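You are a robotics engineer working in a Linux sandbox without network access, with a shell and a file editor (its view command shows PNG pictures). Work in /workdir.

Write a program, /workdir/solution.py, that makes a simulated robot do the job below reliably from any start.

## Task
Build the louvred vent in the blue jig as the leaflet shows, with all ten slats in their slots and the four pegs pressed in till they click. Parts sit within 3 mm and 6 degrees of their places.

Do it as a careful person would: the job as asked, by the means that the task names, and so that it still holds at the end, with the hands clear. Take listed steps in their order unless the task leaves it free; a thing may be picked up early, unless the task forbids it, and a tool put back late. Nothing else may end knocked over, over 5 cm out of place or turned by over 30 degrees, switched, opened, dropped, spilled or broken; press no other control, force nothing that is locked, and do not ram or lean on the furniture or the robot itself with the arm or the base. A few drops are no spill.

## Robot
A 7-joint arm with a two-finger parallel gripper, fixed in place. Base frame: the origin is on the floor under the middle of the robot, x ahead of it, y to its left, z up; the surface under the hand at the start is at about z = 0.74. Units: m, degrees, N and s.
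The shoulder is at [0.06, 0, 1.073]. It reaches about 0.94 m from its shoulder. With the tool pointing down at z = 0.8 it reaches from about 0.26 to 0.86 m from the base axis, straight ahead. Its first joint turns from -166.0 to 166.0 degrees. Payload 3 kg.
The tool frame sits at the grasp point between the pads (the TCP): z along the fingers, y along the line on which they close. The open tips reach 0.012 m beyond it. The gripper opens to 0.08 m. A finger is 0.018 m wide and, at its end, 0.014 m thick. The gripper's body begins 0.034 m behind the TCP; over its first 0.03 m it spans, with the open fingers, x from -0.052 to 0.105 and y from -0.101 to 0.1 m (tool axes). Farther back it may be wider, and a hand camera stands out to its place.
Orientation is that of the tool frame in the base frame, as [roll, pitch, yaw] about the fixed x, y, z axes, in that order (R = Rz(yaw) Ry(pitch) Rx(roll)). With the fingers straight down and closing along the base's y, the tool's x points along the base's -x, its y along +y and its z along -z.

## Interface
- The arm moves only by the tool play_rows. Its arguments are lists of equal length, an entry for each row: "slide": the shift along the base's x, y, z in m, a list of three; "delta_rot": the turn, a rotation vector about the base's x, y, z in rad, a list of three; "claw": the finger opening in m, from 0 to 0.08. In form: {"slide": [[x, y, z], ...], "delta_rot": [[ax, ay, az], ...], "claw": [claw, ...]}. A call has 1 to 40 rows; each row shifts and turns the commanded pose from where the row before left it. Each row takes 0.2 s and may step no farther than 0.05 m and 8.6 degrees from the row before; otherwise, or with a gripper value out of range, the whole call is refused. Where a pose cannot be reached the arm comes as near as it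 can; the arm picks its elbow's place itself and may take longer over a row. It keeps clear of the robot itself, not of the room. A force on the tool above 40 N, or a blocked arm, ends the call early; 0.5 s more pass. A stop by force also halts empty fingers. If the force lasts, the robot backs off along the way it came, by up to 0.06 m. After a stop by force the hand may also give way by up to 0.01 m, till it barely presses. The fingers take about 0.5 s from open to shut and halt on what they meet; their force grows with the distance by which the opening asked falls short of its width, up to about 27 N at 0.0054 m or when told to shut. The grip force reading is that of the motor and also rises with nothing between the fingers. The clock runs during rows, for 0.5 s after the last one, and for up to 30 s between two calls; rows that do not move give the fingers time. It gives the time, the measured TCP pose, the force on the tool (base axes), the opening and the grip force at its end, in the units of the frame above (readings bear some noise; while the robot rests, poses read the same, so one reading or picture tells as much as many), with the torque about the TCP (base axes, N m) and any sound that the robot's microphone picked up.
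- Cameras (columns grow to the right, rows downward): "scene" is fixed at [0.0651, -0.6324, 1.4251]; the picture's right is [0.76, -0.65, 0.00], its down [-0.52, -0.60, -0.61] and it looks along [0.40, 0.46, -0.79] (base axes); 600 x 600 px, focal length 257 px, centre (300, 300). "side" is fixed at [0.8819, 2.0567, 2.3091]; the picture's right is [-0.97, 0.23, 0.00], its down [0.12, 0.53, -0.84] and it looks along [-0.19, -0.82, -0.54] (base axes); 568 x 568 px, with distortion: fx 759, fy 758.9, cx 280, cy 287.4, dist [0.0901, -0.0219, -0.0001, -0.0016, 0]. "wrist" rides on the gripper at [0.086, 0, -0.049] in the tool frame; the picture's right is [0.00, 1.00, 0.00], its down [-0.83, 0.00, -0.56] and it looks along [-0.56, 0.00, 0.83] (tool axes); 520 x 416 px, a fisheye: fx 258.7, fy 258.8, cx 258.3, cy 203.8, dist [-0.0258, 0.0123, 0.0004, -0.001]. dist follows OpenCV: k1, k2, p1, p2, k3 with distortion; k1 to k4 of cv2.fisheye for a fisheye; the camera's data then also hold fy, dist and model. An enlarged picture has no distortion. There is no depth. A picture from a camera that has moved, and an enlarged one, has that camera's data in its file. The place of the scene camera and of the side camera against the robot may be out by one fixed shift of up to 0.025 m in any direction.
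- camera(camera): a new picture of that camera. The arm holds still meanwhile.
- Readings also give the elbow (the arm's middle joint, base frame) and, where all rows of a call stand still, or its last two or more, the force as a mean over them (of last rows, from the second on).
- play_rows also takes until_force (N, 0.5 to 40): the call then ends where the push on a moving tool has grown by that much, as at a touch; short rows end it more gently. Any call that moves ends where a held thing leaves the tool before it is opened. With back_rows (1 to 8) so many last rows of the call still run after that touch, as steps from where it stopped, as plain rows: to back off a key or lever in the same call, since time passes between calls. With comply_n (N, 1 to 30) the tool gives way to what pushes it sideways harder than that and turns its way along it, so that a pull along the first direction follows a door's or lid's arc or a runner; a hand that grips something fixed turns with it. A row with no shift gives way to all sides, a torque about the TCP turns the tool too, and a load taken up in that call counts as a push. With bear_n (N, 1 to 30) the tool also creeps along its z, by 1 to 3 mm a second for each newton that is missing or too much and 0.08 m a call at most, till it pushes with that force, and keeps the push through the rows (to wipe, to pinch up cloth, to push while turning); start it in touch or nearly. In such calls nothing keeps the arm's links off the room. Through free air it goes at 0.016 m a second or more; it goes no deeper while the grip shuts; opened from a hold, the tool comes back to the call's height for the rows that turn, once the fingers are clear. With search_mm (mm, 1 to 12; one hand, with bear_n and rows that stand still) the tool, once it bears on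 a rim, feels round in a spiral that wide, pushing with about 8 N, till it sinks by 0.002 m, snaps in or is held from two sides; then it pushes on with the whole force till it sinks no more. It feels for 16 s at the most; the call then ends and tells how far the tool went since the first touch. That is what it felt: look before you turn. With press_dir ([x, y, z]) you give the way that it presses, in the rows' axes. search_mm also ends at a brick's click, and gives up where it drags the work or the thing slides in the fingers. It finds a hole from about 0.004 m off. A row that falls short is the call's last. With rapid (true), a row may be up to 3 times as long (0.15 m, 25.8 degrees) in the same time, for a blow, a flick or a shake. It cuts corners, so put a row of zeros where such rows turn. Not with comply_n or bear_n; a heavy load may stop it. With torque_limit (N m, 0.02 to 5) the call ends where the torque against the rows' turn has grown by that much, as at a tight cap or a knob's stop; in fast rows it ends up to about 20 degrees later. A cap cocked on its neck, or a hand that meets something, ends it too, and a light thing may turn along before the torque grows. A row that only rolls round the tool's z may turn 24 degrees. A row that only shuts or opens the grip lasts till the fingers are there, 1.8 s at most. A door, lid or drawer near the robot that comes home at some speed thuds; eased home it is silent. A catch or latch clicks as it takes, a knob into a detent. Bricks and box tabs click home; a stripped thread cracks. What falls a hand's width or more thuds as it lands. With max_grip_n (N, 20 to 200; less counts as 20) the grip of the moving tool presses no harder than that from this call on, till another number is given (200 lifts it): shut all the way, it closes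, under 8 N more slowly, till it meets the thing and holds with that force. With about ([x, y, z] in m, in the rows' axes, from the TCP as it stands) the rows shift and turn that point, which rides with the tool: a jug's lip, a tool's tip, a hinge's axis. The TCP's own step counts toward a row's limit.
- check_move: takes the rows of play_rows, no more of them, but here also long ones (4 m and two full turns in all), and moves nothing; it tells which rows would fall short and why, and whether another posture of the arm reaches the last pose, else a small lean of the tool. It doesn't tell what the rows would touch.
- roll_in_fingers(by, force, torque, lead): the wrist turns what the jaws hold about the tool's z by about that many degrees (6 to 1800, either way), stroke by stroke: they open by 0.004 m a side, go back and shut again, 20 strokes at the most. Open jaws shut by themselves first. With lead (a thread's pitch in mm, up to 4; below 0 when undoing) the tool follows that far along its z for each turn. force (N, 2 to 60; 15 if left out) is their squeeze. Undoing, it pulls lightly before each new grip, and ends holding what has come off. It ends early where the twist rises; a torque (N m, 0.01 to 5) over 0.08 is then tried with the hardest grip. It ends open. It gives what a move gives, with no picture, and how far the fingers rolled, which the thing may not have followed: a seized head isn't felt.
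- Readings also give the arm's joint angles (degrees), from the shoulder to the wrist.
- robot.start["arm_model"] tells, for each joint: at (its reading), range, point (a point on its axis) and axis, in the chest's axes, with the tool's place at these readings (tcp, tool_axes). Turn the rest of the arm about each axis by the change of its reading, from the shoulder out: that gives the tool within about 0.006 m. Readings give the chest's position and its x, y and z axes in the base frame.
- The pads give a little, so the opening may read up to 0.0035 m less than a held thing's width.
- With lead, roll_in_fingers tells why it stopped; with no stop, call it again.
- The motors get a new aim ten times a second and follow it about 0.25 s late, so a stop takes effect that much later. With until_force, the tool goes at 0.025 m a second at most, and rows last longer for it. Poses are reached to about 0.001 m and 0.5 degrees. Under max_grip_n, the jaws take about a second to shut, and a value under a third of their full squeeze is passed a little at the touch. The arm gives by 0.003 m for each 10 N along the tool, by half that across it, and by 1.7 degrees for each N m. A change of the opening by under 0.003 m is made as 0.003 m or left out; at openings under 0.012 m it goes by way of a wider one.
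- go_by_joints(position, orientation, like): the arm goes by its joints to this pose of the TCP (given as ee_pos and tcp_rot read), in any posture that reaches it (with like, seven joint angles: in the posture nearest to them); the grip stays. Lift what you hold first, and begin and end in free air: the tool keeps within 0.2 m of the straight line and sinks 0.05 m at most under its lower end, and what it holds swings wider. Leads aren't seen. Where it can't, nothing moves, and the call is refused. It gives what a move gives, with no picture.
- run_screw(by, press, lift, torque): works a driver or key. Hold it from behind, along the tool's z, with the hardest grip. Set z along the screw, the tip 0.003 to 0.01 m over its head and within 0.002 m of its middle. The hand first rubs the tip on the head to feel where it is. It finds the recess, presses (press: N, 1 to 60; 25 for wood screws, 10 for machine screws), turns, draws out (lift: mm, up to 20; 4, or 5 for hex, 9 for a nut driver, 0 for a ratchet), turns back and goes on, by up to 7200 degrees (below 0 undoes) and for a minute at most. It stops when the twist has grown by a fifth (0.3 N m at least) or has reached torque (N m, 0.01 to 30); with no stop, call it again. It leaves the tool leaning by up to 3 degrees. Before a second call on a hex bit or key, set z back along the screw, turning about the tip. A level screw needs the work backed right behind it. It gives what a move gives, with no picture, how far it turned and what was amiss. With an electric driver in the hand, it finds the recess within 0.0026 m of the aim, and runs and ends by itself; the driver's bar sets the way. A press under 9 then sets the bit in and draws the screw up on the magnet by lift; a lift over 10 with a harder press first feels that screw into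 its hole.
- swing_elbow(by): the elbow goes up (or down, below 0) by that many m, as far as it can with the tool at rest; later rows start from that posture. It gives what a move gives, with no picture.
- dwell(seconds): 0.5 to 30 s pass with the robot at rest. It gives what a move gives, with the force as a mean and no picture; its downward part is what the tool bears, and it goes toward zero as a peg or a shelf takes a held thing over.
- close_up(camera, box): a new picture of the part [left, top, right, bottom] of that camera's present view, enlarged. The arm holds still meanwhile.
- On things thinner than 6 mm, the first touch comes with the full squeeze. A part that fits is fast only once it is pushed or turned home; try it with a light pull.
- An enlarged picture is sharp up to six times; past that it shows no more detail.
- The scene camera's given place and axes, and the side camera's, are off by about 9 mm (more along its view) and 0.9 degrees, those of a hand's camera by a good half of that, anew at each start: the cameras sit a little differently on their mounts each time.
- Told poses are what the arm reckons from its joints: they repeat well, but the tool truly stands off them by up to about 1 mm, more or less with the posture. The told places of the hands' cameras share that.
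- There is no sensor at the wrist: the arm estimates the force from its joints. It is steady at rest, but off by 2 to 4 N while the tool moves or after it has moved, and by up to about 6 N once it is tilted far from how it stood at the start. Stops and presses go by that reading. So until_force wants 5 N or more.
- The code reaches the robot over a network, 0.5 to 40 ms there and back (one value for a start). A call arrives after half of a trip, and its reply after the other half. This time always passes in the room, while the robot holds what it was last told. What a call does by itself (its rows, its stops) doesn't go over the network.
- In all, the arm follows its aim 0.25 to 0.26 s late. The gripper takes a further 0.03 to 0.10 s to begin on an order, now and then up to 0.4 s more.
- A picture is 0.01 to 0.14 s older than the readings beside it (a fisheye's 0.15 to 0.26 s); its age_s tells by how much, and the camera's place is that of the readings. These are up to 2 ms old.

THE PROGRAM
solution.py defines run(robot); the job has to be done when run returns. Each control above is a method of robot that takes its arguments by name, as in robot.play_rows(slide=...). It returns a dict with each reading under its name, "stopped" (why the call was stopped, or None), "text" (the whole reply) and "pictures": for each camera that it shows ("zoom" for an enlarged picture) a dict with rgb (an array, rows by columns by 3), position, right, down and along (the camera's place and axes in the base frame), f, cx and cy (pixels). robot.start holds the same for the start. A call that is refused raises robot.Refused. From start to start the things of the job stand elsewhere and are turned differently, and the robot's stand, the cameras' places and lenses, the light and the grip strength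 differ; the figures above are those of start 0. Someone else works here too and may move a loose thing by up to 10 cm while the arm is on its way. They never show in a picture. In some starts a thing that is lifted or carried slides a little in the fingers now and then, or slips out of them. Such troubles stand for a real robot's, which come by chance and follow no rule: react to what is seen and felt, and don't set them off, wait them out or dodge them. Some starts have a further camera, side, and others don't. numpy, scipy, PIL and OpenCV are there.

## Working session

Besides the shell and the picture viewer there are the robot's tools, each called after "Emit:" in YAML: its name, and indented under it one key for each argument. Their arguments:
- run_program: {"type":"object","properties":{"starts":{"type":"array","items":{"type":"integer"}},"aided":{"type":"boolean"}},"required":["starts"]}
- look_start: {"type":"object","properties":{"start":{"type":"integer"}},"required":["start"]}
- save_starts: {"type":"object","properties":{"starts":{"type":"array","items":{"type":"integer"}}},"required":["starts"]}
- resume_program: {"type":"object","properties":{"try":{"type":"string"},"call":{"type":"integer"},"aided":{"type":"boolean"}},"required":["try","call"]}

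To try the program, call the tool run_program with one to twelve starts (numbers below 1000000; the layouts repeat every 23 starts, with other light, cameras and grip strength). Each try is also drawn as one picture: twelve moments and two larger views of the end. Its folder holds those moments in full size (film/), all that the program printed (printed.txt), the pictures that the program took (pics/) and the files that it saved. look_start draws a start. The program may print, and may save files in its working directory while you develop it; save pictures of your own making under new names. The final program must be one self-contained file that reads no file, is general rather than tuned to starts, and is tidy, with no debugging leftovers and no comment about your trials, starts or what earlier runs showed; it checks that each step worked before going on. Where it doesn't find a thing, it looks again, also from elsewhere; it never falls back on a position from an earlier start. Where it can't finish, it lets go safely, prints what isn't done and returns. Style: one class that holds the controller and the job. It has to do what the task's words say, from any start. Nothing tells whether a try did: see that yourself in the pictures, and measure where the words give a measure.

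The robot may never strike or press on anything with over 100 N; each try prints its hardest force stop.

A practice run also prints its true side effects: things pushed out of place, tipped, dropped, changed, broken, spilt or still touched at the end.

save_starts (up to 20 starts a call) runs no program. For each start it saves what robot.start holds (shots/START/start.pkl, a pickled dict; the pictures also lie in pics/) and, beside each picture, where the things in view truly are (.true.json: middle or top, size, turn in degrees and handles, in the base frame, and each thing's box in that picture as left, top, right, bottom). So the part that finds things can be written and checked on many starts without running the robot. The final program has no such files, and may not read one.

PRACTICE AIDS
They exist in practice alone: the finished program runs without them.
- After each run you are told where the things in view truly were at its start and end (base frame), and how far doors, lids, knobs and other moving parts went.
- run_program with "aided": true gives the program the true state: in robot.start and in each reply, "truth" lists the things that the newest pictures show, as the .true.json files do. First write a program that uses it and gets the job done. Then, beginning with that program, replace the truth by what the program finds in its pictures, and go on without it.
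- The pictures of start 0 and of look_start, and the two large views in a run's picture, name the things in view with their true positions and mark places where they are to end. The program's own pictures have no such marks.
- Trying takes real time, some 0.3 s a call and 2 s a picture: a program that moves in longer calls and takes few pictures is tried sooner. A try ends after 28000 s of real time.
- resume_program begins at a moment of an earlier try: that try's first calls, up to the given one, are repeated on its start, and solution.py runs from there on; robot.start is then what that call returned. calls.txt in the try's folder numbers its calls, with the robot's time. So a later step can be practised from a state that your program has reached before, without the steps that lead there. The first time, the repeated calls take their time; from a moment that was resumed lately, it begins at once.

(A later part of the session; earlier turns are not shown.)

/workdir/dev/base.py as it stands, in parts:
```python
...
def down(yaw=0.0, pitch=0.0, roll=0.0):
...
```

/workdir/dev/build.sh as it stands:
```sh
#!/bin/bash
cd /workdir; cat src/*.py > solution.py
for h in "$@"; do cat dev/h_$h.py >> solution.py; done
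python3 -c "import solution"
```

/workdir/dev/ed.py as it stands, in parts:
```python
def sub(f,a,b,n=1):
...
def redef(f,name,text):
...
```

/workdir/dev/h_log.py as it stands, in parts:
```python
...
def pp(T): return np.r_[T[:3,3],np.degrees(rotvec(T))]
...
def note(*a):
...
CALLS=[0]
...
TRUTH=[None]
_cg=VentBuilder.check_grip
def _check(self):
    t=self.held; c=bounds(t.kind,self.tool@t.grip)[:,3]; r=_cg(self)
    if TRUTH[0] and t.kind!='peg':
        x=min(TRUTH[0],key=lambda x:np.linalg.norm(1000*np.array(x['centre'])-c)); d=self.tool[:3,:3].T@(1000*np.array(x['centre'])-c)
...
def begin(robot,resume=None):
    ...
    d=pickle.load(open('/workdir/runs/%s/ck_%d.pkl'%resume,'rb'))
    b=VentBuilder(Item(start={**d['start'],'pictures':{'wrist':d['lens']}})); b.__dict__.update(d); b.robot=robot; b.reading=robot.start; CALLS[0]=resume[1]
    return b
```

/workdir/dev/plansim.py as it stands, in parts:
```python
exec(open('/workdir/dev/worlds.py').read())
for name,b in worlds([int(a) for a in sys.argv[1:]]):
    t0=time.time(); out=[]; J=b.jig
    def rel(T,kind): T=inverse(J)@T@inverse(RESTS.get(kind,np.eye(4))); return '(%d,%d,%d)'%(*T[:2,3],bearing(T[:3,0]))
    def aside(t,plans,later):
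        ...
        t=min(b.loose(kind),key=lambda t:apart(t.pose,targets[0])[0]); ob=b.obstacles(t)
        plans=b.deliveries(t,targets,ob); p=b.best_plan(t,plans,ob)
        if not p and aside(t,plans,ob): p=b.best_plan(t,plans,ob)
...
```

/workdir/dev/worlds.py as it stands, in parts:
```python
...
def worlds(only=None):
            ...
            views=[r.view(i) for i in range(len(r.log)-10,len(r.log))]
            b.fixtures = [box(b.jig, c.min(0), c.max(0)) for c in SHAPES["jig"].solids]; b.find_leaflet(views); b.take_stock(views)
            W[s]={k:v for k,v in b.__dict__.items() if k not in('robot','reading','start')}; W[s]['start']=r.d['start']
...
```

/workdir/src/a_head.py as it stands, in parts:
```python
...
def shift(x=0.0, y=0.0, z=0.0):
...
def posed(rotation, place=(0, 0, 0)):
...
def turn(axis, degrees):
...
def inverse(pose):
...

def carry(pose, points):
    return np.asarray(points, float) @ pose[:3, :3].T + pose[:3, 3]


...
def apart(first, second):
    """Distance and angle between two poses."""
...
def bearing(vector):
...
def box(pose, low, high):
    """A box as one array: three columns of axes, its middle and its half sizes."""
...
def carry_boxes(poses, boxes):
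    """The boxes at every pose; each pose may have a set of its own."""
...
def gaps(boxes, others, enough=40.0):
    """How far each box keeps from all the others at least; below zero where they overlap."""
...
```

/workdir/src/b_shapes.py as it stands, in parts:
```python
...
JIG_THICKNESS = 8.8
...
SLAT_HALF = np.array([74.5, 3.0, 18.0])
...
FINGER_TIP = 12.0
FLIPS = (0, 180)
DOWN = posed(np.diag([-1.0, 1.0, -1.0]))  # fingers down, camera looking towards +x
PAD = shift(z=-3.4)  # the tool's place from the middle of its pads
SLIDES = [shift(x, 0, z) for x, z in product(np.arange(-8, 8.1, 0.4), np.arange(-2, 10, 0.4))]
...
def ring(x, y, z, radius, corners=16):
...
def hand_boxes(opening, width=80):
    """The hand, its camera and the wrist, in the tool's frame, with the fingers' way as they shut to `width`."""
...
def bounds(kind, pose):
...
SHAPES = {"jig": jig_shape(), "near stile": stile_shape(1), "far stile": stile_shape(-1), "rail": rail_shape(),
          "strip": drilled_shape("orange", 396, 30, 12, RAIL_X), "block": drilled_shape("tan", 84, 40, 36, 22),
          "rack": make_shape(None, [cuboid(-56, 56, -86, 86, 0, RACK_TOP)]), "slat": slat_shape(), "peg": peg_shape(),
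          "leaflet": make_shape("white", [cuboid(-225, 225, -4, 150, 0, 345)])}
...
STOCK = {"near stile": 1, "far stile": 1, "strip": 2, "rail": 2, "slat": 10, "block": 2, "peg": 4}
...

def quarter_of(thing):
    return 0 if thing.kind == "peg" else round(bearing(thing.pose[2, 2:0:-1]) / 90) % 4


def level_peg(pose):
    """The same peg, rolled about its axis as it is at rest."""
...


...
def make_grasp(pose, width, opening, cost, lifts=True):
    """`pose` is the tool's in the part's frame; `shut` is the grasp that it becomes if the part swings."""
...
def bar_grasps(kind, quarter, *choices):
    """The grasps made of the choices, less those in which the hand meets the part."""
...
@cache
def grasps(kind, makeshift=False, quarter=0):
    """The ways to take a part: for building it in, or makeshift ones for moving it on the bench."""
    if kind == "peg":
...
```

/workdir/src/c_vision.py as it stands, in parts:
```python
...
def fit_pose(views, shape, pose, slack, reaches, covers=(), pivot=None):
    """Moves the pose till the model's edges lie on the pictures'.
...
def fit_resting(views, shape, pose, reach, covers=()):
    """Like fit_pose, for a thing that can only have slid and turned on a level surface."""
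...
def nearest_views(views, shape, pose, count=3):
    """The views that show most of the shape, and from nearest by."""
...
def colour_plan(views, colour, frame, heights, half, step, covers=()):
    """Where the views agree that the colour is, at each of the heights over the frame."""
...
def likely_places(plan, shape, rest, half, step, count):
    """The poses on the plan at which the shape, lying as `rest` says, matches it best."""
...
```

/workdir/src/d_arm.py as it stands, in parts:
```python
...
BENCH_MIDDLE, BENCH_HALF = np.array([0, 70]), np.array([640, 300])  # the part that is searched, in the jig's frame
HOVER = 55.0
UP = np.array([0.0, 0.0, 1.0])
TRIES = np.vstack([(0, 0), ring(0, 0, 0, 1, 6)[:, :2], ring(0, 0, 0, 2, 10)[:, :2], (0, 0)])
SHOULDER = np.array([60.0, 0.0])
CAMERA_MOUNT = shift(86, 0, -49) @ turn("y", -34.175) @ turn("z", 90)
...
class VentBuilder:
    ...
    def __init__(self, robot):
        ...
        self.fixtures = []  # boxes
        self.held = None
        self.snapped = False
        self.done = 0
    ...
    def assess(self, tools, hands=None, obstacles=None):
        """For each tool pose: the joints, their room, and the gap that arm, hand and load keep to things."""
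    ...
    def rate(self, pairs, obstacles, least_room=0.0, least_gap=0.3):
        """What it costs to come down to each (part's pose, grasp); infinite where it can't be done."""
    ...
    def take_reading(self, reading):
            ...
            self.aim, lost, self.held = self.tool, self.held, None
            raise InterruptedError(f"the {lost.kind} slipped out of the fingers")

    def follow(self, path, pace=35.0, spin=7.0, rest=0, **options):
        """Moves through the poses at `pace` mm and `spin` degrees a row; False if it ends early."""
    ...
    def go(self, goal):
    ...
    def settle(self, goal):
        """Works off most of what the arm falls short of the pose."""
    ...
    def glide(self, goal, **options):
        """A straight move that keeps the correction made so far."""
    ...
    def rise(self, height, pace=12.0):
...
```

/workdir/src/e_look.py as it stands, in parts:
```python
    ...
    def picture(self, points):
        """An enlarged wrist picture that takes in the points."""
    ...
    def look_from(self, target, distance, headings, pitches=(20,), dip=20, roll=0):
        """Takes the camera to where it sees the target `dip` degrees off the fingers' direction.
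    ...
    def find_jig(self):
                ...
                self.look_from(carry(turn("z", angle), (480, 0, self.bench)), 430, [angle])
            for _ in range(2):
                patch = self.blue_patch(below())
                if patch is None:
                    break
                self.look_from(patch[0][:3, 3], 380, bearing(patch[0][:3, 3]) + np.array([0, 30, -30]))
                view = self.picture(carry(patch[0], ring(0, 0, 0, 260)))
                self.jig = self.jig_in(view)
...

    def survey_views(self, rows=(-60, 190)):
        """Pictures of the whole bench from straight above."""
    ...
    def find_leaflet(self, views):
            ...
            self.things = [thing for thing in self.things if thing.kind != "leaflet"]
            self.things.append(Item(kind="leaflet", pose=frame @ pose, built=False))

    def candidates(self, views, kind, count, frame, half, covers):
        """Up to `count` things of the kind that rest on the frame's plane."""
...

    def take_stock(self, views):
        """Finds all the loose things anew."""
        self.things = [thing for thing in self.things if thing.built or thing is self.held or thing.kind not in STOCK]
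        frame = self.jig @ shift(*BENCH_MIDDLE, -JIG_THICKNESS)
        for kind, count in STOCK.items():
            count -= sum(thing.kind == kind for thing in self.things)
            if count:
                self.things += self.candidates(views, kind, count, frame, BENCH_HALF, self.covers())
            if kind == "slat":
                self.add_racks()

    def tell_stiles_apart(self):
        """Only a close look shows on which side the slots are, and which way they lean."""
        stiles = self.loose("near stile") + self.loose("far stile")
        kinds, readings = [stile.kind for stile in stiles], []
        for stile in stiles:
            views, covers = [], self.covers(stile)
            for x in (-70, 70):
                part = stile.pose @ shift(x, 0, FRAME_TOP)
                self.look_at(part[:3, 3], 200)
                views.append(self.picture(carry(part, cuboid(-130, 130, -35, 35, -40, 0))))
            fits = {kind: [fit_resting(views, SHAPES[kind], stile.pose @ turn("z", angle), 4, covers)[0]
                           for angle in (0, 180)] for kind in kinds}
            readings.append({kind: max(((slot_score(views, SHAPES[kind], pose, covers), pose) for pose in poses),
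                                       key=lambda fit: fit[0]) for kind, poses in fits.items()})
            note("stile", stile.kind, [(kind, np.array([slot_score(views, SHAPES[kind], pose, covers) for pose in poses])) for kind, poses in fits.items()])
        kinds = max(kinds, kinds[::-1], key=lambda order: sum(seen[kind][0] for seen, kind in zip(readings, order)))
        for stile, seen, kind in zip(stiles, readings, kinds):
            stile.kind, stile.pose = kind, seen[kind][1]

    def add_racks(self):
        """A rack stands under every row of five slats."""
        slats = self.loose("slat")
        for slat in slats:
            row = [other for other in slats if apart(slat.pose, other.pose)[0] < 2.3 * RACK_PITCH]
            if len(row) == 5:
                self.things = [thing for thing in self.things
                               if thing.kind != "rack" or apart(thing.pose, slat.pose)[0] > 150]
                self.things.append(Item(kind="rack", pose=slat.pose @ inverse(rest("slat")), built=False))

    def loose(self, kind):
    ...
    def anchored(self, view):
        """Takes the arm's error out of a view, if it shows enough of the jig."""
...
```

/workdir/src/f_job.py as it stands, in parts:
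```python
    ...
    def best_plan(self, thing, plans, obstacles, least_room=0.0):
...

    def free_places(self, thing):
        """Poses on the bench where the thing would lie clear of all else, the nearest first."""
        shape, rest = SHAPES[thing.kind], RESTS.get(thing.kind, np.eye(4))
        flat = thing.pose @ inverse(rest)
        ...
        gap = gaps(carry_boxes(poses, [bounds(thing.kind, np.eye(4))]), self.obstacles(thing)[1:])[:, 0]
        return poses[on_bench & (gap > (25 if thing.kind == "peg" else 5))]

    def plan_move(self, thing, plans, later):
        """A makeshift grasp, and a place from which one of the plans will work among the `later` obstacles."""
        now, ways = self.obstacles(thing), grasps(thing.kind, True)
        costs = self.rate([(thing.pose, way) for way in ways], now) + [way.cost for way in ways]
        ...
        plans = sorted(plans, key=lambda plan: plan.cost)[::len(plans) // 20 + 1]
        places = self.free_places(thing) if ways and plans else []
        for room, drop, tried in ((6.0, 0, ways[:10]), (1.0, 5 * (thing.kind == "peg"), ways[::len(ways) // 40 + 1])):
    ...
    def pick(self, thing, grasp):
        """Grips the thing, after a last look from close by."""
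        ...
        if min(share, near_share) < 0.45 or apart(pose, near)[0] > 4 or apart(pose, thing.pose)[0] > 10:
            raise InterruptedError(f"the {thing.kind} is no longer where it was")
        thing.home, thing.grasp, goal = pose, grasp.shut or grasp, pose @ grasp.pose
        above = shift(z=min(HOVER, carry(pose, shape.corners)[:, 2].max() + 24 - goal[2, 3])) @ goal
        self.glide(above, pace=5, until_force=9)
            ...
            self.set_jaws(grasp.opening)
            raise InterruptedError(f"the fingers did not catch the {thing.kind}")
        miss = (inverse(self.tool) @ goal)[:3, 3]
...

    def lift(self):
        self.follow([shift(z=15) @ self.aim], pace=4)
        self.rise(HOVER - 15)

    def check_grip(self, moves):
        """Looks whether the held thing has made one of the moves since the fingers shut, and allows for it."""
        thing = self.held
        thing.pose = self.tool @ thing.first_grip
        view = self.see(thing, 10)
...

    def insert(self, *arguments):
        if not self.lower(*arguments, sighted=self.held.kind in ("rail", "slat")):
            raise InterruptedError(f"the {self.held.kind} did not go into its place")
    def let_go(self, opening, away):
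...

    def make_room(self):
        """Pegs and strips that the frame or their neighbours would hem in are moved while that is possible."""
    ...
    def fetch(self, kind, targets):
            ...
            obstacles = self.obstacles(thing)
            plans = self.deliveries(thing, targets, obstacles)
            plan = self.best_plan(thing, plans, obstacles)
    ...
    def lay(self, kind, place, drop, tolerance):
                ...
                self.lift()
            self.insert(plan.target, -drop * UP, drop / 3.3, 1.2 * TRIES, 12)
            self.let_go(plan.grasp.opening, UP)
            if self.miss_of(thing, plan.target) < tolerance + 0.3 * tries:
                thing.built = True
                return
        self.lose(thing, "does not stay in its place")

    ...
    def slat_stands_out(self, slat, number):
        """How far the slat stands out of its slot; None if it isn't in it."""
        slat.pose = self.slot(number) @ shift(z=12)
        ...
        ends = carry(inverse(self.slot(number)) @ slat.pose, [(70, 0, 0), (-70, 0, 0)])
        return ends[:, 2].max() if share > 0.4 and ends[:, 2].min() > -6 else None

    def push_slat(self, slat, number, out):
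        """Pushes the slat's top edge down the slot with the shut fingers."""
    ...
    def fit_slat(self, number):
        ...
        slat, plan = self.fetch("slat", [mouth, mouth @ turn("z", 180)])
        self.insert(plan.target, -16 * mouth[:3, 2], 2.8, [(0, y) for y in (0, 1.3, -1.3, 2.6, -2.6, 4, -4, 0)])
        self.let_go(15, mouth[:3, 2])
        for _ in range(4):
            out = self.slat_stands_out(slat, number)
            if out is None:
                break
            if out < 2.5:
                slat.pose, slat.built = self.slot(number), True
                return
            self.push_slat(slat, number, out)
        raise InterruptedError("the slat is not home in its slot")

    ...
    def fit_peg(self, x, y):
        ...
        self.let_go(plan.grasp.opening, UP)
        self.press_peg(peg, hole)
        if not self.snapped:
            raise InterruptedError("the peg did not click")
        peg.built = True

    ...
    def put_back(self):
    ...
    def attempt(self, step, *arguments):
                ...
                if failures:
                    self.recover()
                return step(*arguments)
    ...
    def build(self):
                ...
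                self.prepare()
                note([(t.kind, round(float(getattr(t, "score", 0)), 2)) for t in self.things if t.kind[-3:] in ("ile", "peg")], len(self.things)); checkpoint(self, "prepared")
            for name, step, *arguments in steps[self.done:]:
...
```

```bash
cd /workdir && sed -i -E 's/\brest\(/resting(/g' src/*.py && cat > /tmp/e.py <<'E'
exec(open('/workdir/dev/ed.py').read())
for f in ('dev/worlds.py','dev/plansim.py'): sub(f,'RESTS.get(kind,np.eye(4))','resting(kind)',0)
sub('b','''def quarter_of(thing):
    return 0 if thing.kind == "peg" else round(bearing(thing.pose[2, 2:0:-1]) / 90) % 4
''','''def quarter_of(kind, pose):
    return 0 if kind == "peg" else round(bearing(pose[2, 2:0:-1]) / 90) % 4


def rolled(kind, angle):
    """A roll about the part's length, through its middle."""
    middle = (SHAPES[kind].low + SHAPES[kind].high) / 2
    return about(middle, turn("x", angle))
''')
sub('a','''def carry(pose''','''def about(point, pose):
    """The same turn, made about the point."""
    return shift(*point) @ pose @ inverse(shift(*point))


def carry(pose''')
sub('b','''@cache
def grasps(''','''def end_grasps(quarter):
    """Steeply pitched grasps at the ends of a slat, with which it can be stood on end or laid down."""
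    _, half, top = carry(resting("slat", quarter), SHAPES["slat"].corners).max(0)
    height, spare = (top + 7.8, 12) if quarter else (top - 6, 50)
    return [make_grasp(turn("x", roll) @ inverse(resting("slat", quarter)) @ turn("z", flip) @ shift(-along, 0, height)
                       @ DOWN @ turn("y", -lean) @ PAD, 2 * half, 2 * half + spare, abs(lean - 48) - along)
            for roll, flip, along, lean in product(FLIPS, FLIPS, (62, 50), (40, 48, 54))]


@cache
def grasps(''')
redef('e','survey_views','''
    def survey_views(self, aside=0):
        """Pictures of the whole bench from straight above."""
        views = []
        for k, y in enumerate((-60, 190)):
            for x in (480, 240, 0, -240, -480)[::(-1) ** k]:
                target = carry(self.jig, (x + aside, y + aside / 2, 0))
                out = target[:2] - SHOULDER
                self.look_from(target, 400, bearing(out) + np.array([0, 30, -30]), (15, 5, 30, -5, -15, -25), 20)
                views.append(self.picture(carry(self.jig, ring(x, y, 0, 240))))
        return views
''')
sub('e','''Item(kind="leaflet", pose=frame @ pose, built=False)''','''new_thing("leaflet", frame @ pose)''')
sub('e','''Item(kind="rack", pose=slat.pose @ inverse(resting("slat")), built=False)''','''new_thing("rack", slat.pose @ inverse(resting("slat")))''')
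sub('b','''def level_peg(''','''def new_thing(kind, pose, fallen=False):
    return Item(kind=kind, pose=pose, built=False, fallen=fallen)


def level_peg(''')
redef('e','candidates','''
    def likely_poses(self, views, kind, count, quarter=0, height=0):
        """Where the colours suggest a thing of the kind, lying so high over the bench, and how strongly."""
        shape, rest = SHAPES[kind], resting(kind, quarter)
        frame = self.jig @ shift(*BENCH_MIDDLE, height - JIG_THICKNESS)
        top = carry(rest, shape.corners)[:, 2].max()
        levels = (6,) if kind == "peg" else (max(2, top - 18) if kind in ("rail", "slat") else 2, top - 2)
        covers = [(other, pose) for other, pose in self.covers()
                  if other.colour == shape.colour or carry(pose, other.corners)[:, 2].max() > frame[2, 3] + 8]
        step = 4.0 if shape.high[0] > 90 else 2.0
        plan = colour_plan(views, shape.colour, frame, levels, BENCH_HALF, step, covers)
        return [(frame @ place @ rest, likeness)
                for place, likeness in likely_places(plan, shape, rest, BENCH_HALF, step, count)]

    def find_upright(self, views, kind, count):
        """Up to `count` things of the kind that lie properly on the bench."""
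        shape, covers, found = SHAPES[kind], self.covers(), []
        for guess, likeness in self.likely_poses(views, kind, count + 3):
            near = nearest_views(views, shape, guess)
            pose, share = fit_resting(near, shape, guess, 8, covers)
            if kind == "peg" and gaps(bounds(kind, pose)[None], self.obstacles()[1:]) < -3:
                pose, share = fit_pose(near, shape, pose, (4, 4, 4, 15, 15, 0), (8, 4, 2, 1), covers)
                pose = level_peg(pose)
            if min(likeness, share) > 0.35 and likeness * share > 0.25:
                found.append((likeness * share, pose))
        found.sort(key=lambda fit: -fit[0])
        note("found", kind, np.array([fit[0] for fit in found]))
        return [new_thing(kind, pose) for _, pose in found[:count]]
''')
redef('e','take_stock','''
    def take_stock(self, views):
        for kind, count in STOCK.items():
            self.things += self.find_upright(views, kind, count)
            if kind == "slat":
                self.add_racks()
        self.find_missing(views)

    def settled(self, kind, pose):
        """The thing at a pose that was fitted freely; set exactly level if it lies on the bench."""
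        if kind == "peg":
            pose = level_peg(pose)
        elif kind in ("strip", "slat") and quarter_of(kind, pose) > 1:
            pose = pose @ rolled(kind, 180)
        quarter = quarter_of(kind, pose)
        flat = pose @ inverse(resting(kind, quarter))
        middle = bounds(kind, pose)[:, 3]
        level_pose = shift(z=self.bench) @ turn("z", bearing(flat[:3, 0])) @ resting(kind, quarter)
        level_pose[:2, 3] += middle[:2] - bounds(kind, level_pose)[:2, 3]
        if np.abs(carry(pose - level_pose, SHAPES[kind].corners)).max() < 3.5:
            return new_thing(kind, level_pose, quarter > 0)
        return new_thing(kind, pose, True)

    def inspect(self, kind, guess):
        """Looks from three sides at what may be a thing of the kind, whichever way up; None if it is none."""
        shape, middle, views = SHAPES[kind], bounds(kind, guess)[:, 3], []
        reach = np.linalg.norm(shape.high - shape.low) / 2 + 35
        for heading in (110, 0, -110):
            headings = bearing(middle[:2] - SHOULDER) + heading * np.array([1, 0.5, 0])
            self.look_from(middle, 120 + reach, headings, (0, 20, 40, -20), 25)
            views.append(self.anchored(self.picture(middle + ring(0, 0, 0, reach))))
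        rolls = {"peg": [0], "block": [0], "strip": (0, 90), "slat": range(0, 180, 30)}.get(kind, range(0, 360, 90))
        fits = []
        for roll, flip in product(rolls, FLIPS if kind == "peg" or "stile" in kind else [0]):
            pose = about(middle, turn("z", flip)) @ guess @ rolled(kind, roll)
            for slack, reaches in (((15, 15, 15, 1, 8, 8), (16, 8, 4)), ((8, 8, 8, 15, 8, 8), (8, 4, 2, 1))):
                pose, share = fit_pose(views, shape, pose, slack, reaches, self.covers(), posed(pose[:3, :3], middle))
            fits.append((share, pose))
        share, pose = max(fits, key=lambda fit: fit[0])
        note("inspect", kind, views[0].n, np.array([fit[0] for fit in fits]), pp(inverse(self.jig) @ pose), quarter_of(kind, pose))
        depth = -gaps(bounds(kind, pose)[None], [bounds(kind, thing.pose) for thing in self.things if thing.kind == kind])
        return self.settled(kind, pose) if share > 0.55 and depth[0] < 0.7 * min(shape.high - shape.low) else None

    def search(self, views, kind):
        """Looks for a thing that may have fallen any way up, and onto others."""
        guesses = [(thing.pose, 0.6) for thing in self.lost if thing.kind == kind]
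        for height, quarter in product(range(0, 61, 12), [0] if kind in ("peg", "block") else (0, 1)):
            guesses += self.likely_poses(views, kind, 2, quarter, height)
        tried = []
        for pose, _ in sorted(guesses, key=lambda guess: -guess[1]):
            middle = bounds(kind, pose)[:, 3]
            if len(tried) < 4 and all(np.linalg.norm(middle - other) > 20 for other in tried):
                tried.append(middle)
                if thing := self.inspect(kind, pose):
                    return thing
        return None

    def find_missing(self, views):
        for kind, count in STOCK.items():
            while sum(thing.kind == kind for thing in self.things) < count and (thing := self.search(views, kind)):
                self.things.append(thing)
                self.lost = [other for other in self.lost if other.kind != kind]
        self.add_racks()

    def look_again(self, aside):
        """Finds the loose things that are no longer where they were."""
        views = self.survey_views(aside)
        for thing in [thing for kind in STOCK for thing in self.loose(kind)]:
            shape = SHAPES[thing.kind]
            pose, share = fit_resting(nearest_views(views, shape, thing.pose), shape, thing.pose, 4, self.covers(thing))
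            if share < 0.6: note("still there?", thing.kind, share, apart(pose, thing.pose)[0])
            if share < 0.5 or np.abs(carry(pose - thing.pose, shape.corners)).max() > 5:
                self.forget(thing)
        self.find_missing(views)
        if self.lost:
            raise InterruptedError(f"the {self.lost[0].kind} was not found again")

    def forget(self, thing):
        self.things = [other for other in self.things if other is not thing]

    def lose(self, thing, why):
        """Gives up what was known of the thing, but for where it would be had it fallen straight down."""
        self.forget(thing)
        poses = np.array([shift(z=-depth) @ thing.pose for depth in range(0, 600, 3)])
        gap = gaps(carry_boxes(poses, [bounds(thing.kind, np.eye(4))]), self.obstacles())
        self.lost.append(new_thing(thing.kind, poses[np.argmax(gap < 1)]))
        raise InterruptedError(f"the {thing.kind} {why}")
''')
sub('e','''        stiles = self.loose("near stile") + self.loose("far stile")
''','''        stiles = self.loose("near stile") + self.loose("far stile")
''')
sub('e','''        slats = self.loose("slat")
''','''        slats = [slat for slat in self.loose("slat") if not slat.fallen]
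''')
sub('d','''            raise InterruptedError(f"the {lost.kind} slipped out of the fingers")''','''            lost.pose = self.tool @ lost.grip
            self.lose(lost, "slipped out of the fingers")''')
sub('d','''        self.held = None
''','''        self.lost = []
        self.berths = []  # where slats stood in the racks
        self.held = None
''')
# ---- job
redef('f','deliveries','''
    def deliveries(self, ways, targets, obstacles):
        """The grasps with which a thing can be brought to one of the targets, each with its best target."""
        costs = self.rate([(target, way) for way in ways for target in targets], obstacles).reshape(len(ways), -1)
        return [Item(grasp=way, target=targets[row.argmin()], cost=way.cost + row.min())
                for way, row in zip(ways, costs) if np.isfinite(row).any()]
''')
sub('f','self.deliveries(thing, targets, obstacles)','self.deliveries(grasps(kind), targets, obstacles)')
sub('dev/plansim.py','b.deliveries(t,','b.deliveries(grasps(kind),')
sub('f','''    def free_places(self, thing):''','''    def free_places(self, thing, clearance):''')
sub('f','RESTS.get(thing.kind, np.eye(4))','resting(thing.kind, quarter_of(thing.kind, thing.pose))')
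sub('f','''(gap > (25 if thing.kind == "peg" else 5))''','(gap > clearance)')
sub('f','self.free_places(thing) if','self.free_places(thing, 25 if thing.kind == "peg" else 5) if')
sub('f','grasps(thing.kind, True)','grasps(thing.kind, True, quarter_of(thing.kind, thing.pose))')
sub('f','''            raise InterruptedError(f"the {thing.kind} is no longer where it was")
''','''            self.lose(thing, "is no longer where it was")
''')
sub('f','''            raise InterruptedError(f"the fingers did not catch the {thing.kind}")''','''            self.lose(thing, "was not caught by the fingers")''')
sub('f','''        thing.home, thing.grasp, goal = pose, grasp.shut or grasp, pose @ grasp.pose
''','''        if thing.kind == "slat" and not thing.fallen:
            self.berths.append(pose)
        thing.home, thing.grasp, goal = pose, grasp.shut or grasp, pose @ grasp.pose
''')
redef('f','lift','''
    def lift(self):
        """A slat that stands in a slot is drawn out along it."""
        upward = self.held.pose[:3, 2]
        way = 25 * upward if self.held.kind == "slat" and upward[2] > 0.6 else 15 * UP
        self.follow([shift(*way) @ self.aim], pace=4)
        self.rise(HOVER - way[2])
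''')
sub('f','''    def make_room(self):''','''    def roll_over(self, thing):
        """Tips a long part that lies on a wrong face onto its next one.

        The hand can't roll far enough near the bench, so the upper finger pushes it the rest of the way.
        """
        quarter = quarter_of(thing.kind, thing.pose)
        rest, side = resting(thing.kind, quarter), -1 if quarter == 3 else 1
        _, half, top = carry(rest, SHAPES[thing.kind].corners).max(0)
        balance = bearing((top, 2 * half))
        angles = np.linspace(min(34, balance), balance + 17, 7)
        tips = [inverse(rest) @ about((0, side * half, 0), turn("x", -side * angle)) @ rest for angle in angles]
        touch = carry(inverse(rest), (0, -side * half, top - 10))
        stages = [shift(*carry(tip - tips[0], touch)) @ tips[0] for tip in tips]
        obstacles = self.obstacles(thing)
        ways = bar_grasps(thing.kind, quarter, (0, 35, -35), [10], (22, 8), FLIPS, (0, 18))
        plans = [Item(grasp=way, cost=way.cost) for way in ways]
        if not self.best_plan(thing, plans, obstacles):
            self.move_aside(thing, plans, obstacles)
        costs = self.rate([(thing.pose, way) for way in ways], obstacles) + [way.cost for way in ways]
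        ways = [ways[k] for k in np.argsort(costs) if costs[k] < np.inf]
        wide = [make_grasp(way.pose, way.width, way.width + 24, 0) for way in ways]
        landing = bounds(thing.kind, inverse(rest) @ shift(0, side * (top + 10), 1) @ rest)
        for place in self.free_places(thing, 5) if ways else ():
            if gaps(carry_boxes([place], [landing]), obstacles) > 0:
                pairs = [(place @ stage, way) for stage in (np.eye(4), stages[0], stages[-1]) for way in wide]
                works = np.isfinite(self.rate(pairs, obstacles, 5.0)).reshape(3, -1).all(0)
                if works.any():
                    break
        else:
            raise InterruptedError(f"there is no way to roll the {thing.kind} over")
        note("roll over", thing.kind, quarter, pp(inverse(self.jig) @ place @ inverse(rest)))
        self.pick(thing, ways[works.argmax()])
        self.lift()
        self.lower(place, -10 * UP, 3)
        tilts = [inverse(rest) @ about((0, side * half, 0), turn("x", -side * angle)) @ rest
                 for angle in np.linspace(0, angles[0], 9)]
        self.follow([shift(z=0.7) @ place @ tilt @ inverse(thing.grip) for tilt in tilts], rest=1)
        self.held = None
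        for count, stage in enumerate(stages[1:], 1):
            self.opening = 2 * half + 4 * count
            self.follow([place @ stage @ inverse(thing.grip)], pace=2, rest=1)
        self.follow([shift(*-25 * self.aim[:3, 2]) @ self.aim], pace=6)
        self.rise(HOVER)
        thing.pose = place @ inverse(rest) @ about((0, side * half, 0), turn("x", -side * 90)) @ rest
        self.review(thing)

    def review(self, thing):
        """Finds anew how a thing lies that was let go loosely."""
        self.forget(thing)
        seen = self.inspect(thing.kind, thing.pose)
        if not seen:
            self.lose(thing, "does not lie where it was put")
        thing.pose, thing.fallen = seen.pose, seen.fallen
        self.things.append(thing)

    def rerack(self, slat):
        """Brings a fallen slat nearer to its rack: a flat one is first stood on end in it."""
        others = [other.pose for other in self.loose("slat") if other is not slat]
        targets = [berth @ turn("z", flip) for berth in self.berths[-6:] for flip in FLIPS
                   if all(apart(berth, pose)[0] > 20 for pose in others)]
        if abs(slat.pose[2, 0]) > 0.7:
            ways, targets = end_grasps(0), targets + [target @ turn("x", 180) for target in targets]
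        elif quarter_of("slat", slat.pose):
            ways = end_grasps(1)
            targets = [target @ shift(z=SLAT_HALF[0] - SLAT_HALF[2]) @ turn("y", angle)
                       for target in targets for angle in (90, -90)]
        else:
            ways = grasps("slat", True)
        obstacles = self.obstacles(slat)
        plans = self.deliveries(ways, targets, obstacles)
        plan = self.best_plan(slat, plans, obstacles)
        note("rerack", len(plans), plan and pp(inverse(self.jig) @ plan.target))
        if plan:
            self.pick(slat, plan.grasp)
            self.lift()
            across = plan.target[:3, 1] @ self.jig[:3, :2]
            self.insert(plan.target, -18 * UP, 6.0, [1.1 * across * (-1) ** k * (k // 2) for k in range(1, 14)], 7)
            self.let_go(plan.grasp.opening, UP)
            self.review(slat)
        elif not self.move_aside(slat, plans, obstacles):
            raise InterruptedError("the fallen slat can't be taken")

    def set_right(self):
        """Brings the parts that have fallen over the right way up."""
        for thing in [thing for thing in self.things if thing.fallen and thing.kind != "block"]:
            for _ in range(5):
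                if thing.kind == "slat" and thing.fallen:
                    self.rerack(thing)
                elif quarter_of(thing.kind, thing.pose):
                    self.roll_over(thing)

    def make_room(self):''')
sub('f','''    def insert(self, *arguments):
        if not self.lower(*arguments, sighted=self.held.kind in ("rail", "slat")):''','''    def insert(self, *arguments, **options):
        if not self.lower(*arguments, **options):''')
sub('f','1.2 * TRIES, 12)','1.2 * TRIES, 12, sighted=kind == "rail")')
sub('f','''2.8, [(0, y) for y in (0, 1.3, -1.3, 2.6, -2.6, 4, -4, 0)])''','''2.8, SLAT_TRIES, sighted=True)''')
sub('d','SHOULDER =','SLAT_TRIES = 1.2 * np.array([(0, 0), (0, 1), (0, -1), (1, 0), (-1, 0), (0, 2), (0, -2), (0, 3), (0, -3)])\nSHOULDER =')
sub('f','''            self.insert(plan.target, -drop''','''            self.insert(plan.target, -drop''')
sub('f','''                thing.built = True
                return
''','''                thing.built, thing.fallen = True, False
                return
''')
redef('f','push_slat','''
    def poke(self, thing, point, way, heading):
        """Pushes along `way` up to the point with the tips of the shut fingers."""
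        tools = [shift(*point) @ turn("z", bearing(self.jig[:3, 0]) + heading + flip) @ DOWN @ shift(z=-FINGER_TIP)
                 for flip in FLIPS]
        _, room, gap = self.assess(tools, hand_boxes(0), self.obstacles(thing))
        tool = tools[np.minimum(room, gap).argmax()]
        start = shift(*-way) @ tool
        self.opening = 0.0
        self.go(shift(z=30) @ start)
        self.glide(start, pace=5, until_force=9)
        self.settle(start)
        self.glide(tool, pace=1.5, until_force=8)
        note("  poked", pp(inverse(tool) @ self.tool), room, gap)
        self.glide(start, pace=4)
        self.rise(HOVER)

    def nudge_slat(self, slat, number, outs):
        """Pushes an end that has caught on a stile off it, else the whole slat down its slot."""
        slot, end = self.slot(number), np.sign(outs[0] - outs[1])
        if outs.max() > 30:
            point = carry(slot, (end * (SLAT_HALF[0] + 7), 0, 30))
            self.poke(slat, point, -end * 12 * slot[:3, 0], 90)
        else:
            point = carry(slot, (end * 40, 0, SLAT_HALF[2] + 1))
            self.poke(slat, point, -(outs.max() + 6) * slot[:3, 2], 0)
''')
sub('f','''"""How far the slat stands out of its slot; None if it isn't in it."""''','''"""How far the two ends of the slat stand out of its slot."""''')
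sub('f','''        return ends[:, 2].max() if share > 0.4 and ends[:, 2].min() > -6 else None''','''        if share < 0.5 or ends[:, 2].min() < -6:
            self.lose(slat, "is not in its slot")
        return ends[:, 2]''')
sub('f','''            out = self.slat_stands_out(slat, number)
            if out is None:
                break
            if out < 2.5:''','''            outs = self.slat_stands_out(slat, number)
            if outs.max() < 2.5:''')
sub('f','''            self.push_slat(slat, number, out)
        raise InterruptedError("the slat is not home in its slot")''','''            self.nudge_slat(slat, number, outs)
        self.lose(slat, "does not go home in its slot")''')
sub('f','''        self.press_peg(peg, hole)
        if not self.snapped:
            raise InterruptedError("the peg did not click")
        peg.built = True''','''        for _ in range(2):
            self.press_peg(peg, hole)
            if self.snapped:
                peg.built, peg.fallen = True, False
                return
        self.lose(peg, "did not click")''')
redef('f','recover','''
    def recover(self, failures):
        """Puts back what the hand still holds, looks at the whole bench again, and tidies it."""
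        self.put_back()
        self.opening = 80.0
        self.look_again(20 * (failures - 1) * (-1) ** failures)
        self.set_right()
''')
sub('f','self.recover()','self.recover(failures)')
sub('f','''note([(t.kind, round(float(getattr(t, "score", 0)), 2)) for t in self.things if t.kind[-3:] in ("ile", "peg")], len(self.things)); ''','note(len(self.things)); ')
sub('dev/h_log.py','''def _check(self):
    t=self.held; c=bounds(t.kind,self.tool@t.grip)[:,3]; r=_cg(self)
    if TRUTH[0] and t.kind!='peg':''','''def _check(self,moves):
    t=self.held; c=bounds(t.kind,self.tool@t.grip)[:,3]; r=_cg(self,moves)
    if TRUTH[0] and t.kind!='peg' and moves is SLIDES:''')
sub('dev/h_log.py','''b.reading=robot.start; CALLS''','''b.reading=robot.start; [t.__dict__.setdefault('fallen',False) for t in b.things]; CALLS''')
E
python3 /tmp/e.py && bash dev/build.sh log t; rm -f notes.txt; cat > /tmp/p.py <<'E'
exec(open('/workdir/dev/off.py').read())
for q in (0,1):
    for w in end_grasps(q)[:3:2]:
        T=resting('slat',q)@w.pose; print(q,pp(T@DOWN),T[:3,2],gaps(carry_boxes([T],[w.boxes]),[box(np.eye(4),(-999,-999,-99),(999,999,0))]).min(), gaps(carry_boxes([w.pose],[hand_boxes(w.opening)]),[bounds('slat',np.eye(4))]).min())
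print([ (k,[len(grasps(k,True,q)) for q in (0,1)],len(grasps(k))) for k in ('slat','strip','rail','near stile','peg')], [quarter_of('rail',resting('rail',q)) for q in range(4)])
w=grasps('peg')[2]; print(pp(resting('peg')@w.pose@DOWN),(resting('peg')@w.pose)[:3,:3])
E
python3 /tmp/p.py
```

```text
0 [-64.19   0.    44.6    0.   -40.     0.  ] [ 0.64  0.   -0.77] 7.110842204590469 24.768888220204403
0 [-64.75   0.    44.     0.   -54.     0.  ] [ 0.81  0.   -0.59] -18.245921454251082 23.76057605655832
1 [-64.19   0.    16.4    0.   -40.     0.  ] [ 0.64  0.   -0.77] -21.08915779540952 6.0
1 [-64.75   0.    15.8    0.   -54.     0.  ] [ 0.81  0.   -0.59] -46.44592145425107 6.0
[('slat', [360, 360], 6), ('strip', [252, 224], 240), ('rail', [140, 140], 144), ('near stile', [336, 312], 140), ('peg', [1020, 1020], 6)] [0, 1, 2, 3]
[22.39  0.   15.98  0.   34.    0.  ] [[-0.83  0.   -0.56]
 [ 0.    1.    0.  ]
 [ 0.56  0.   -0.83]]
```

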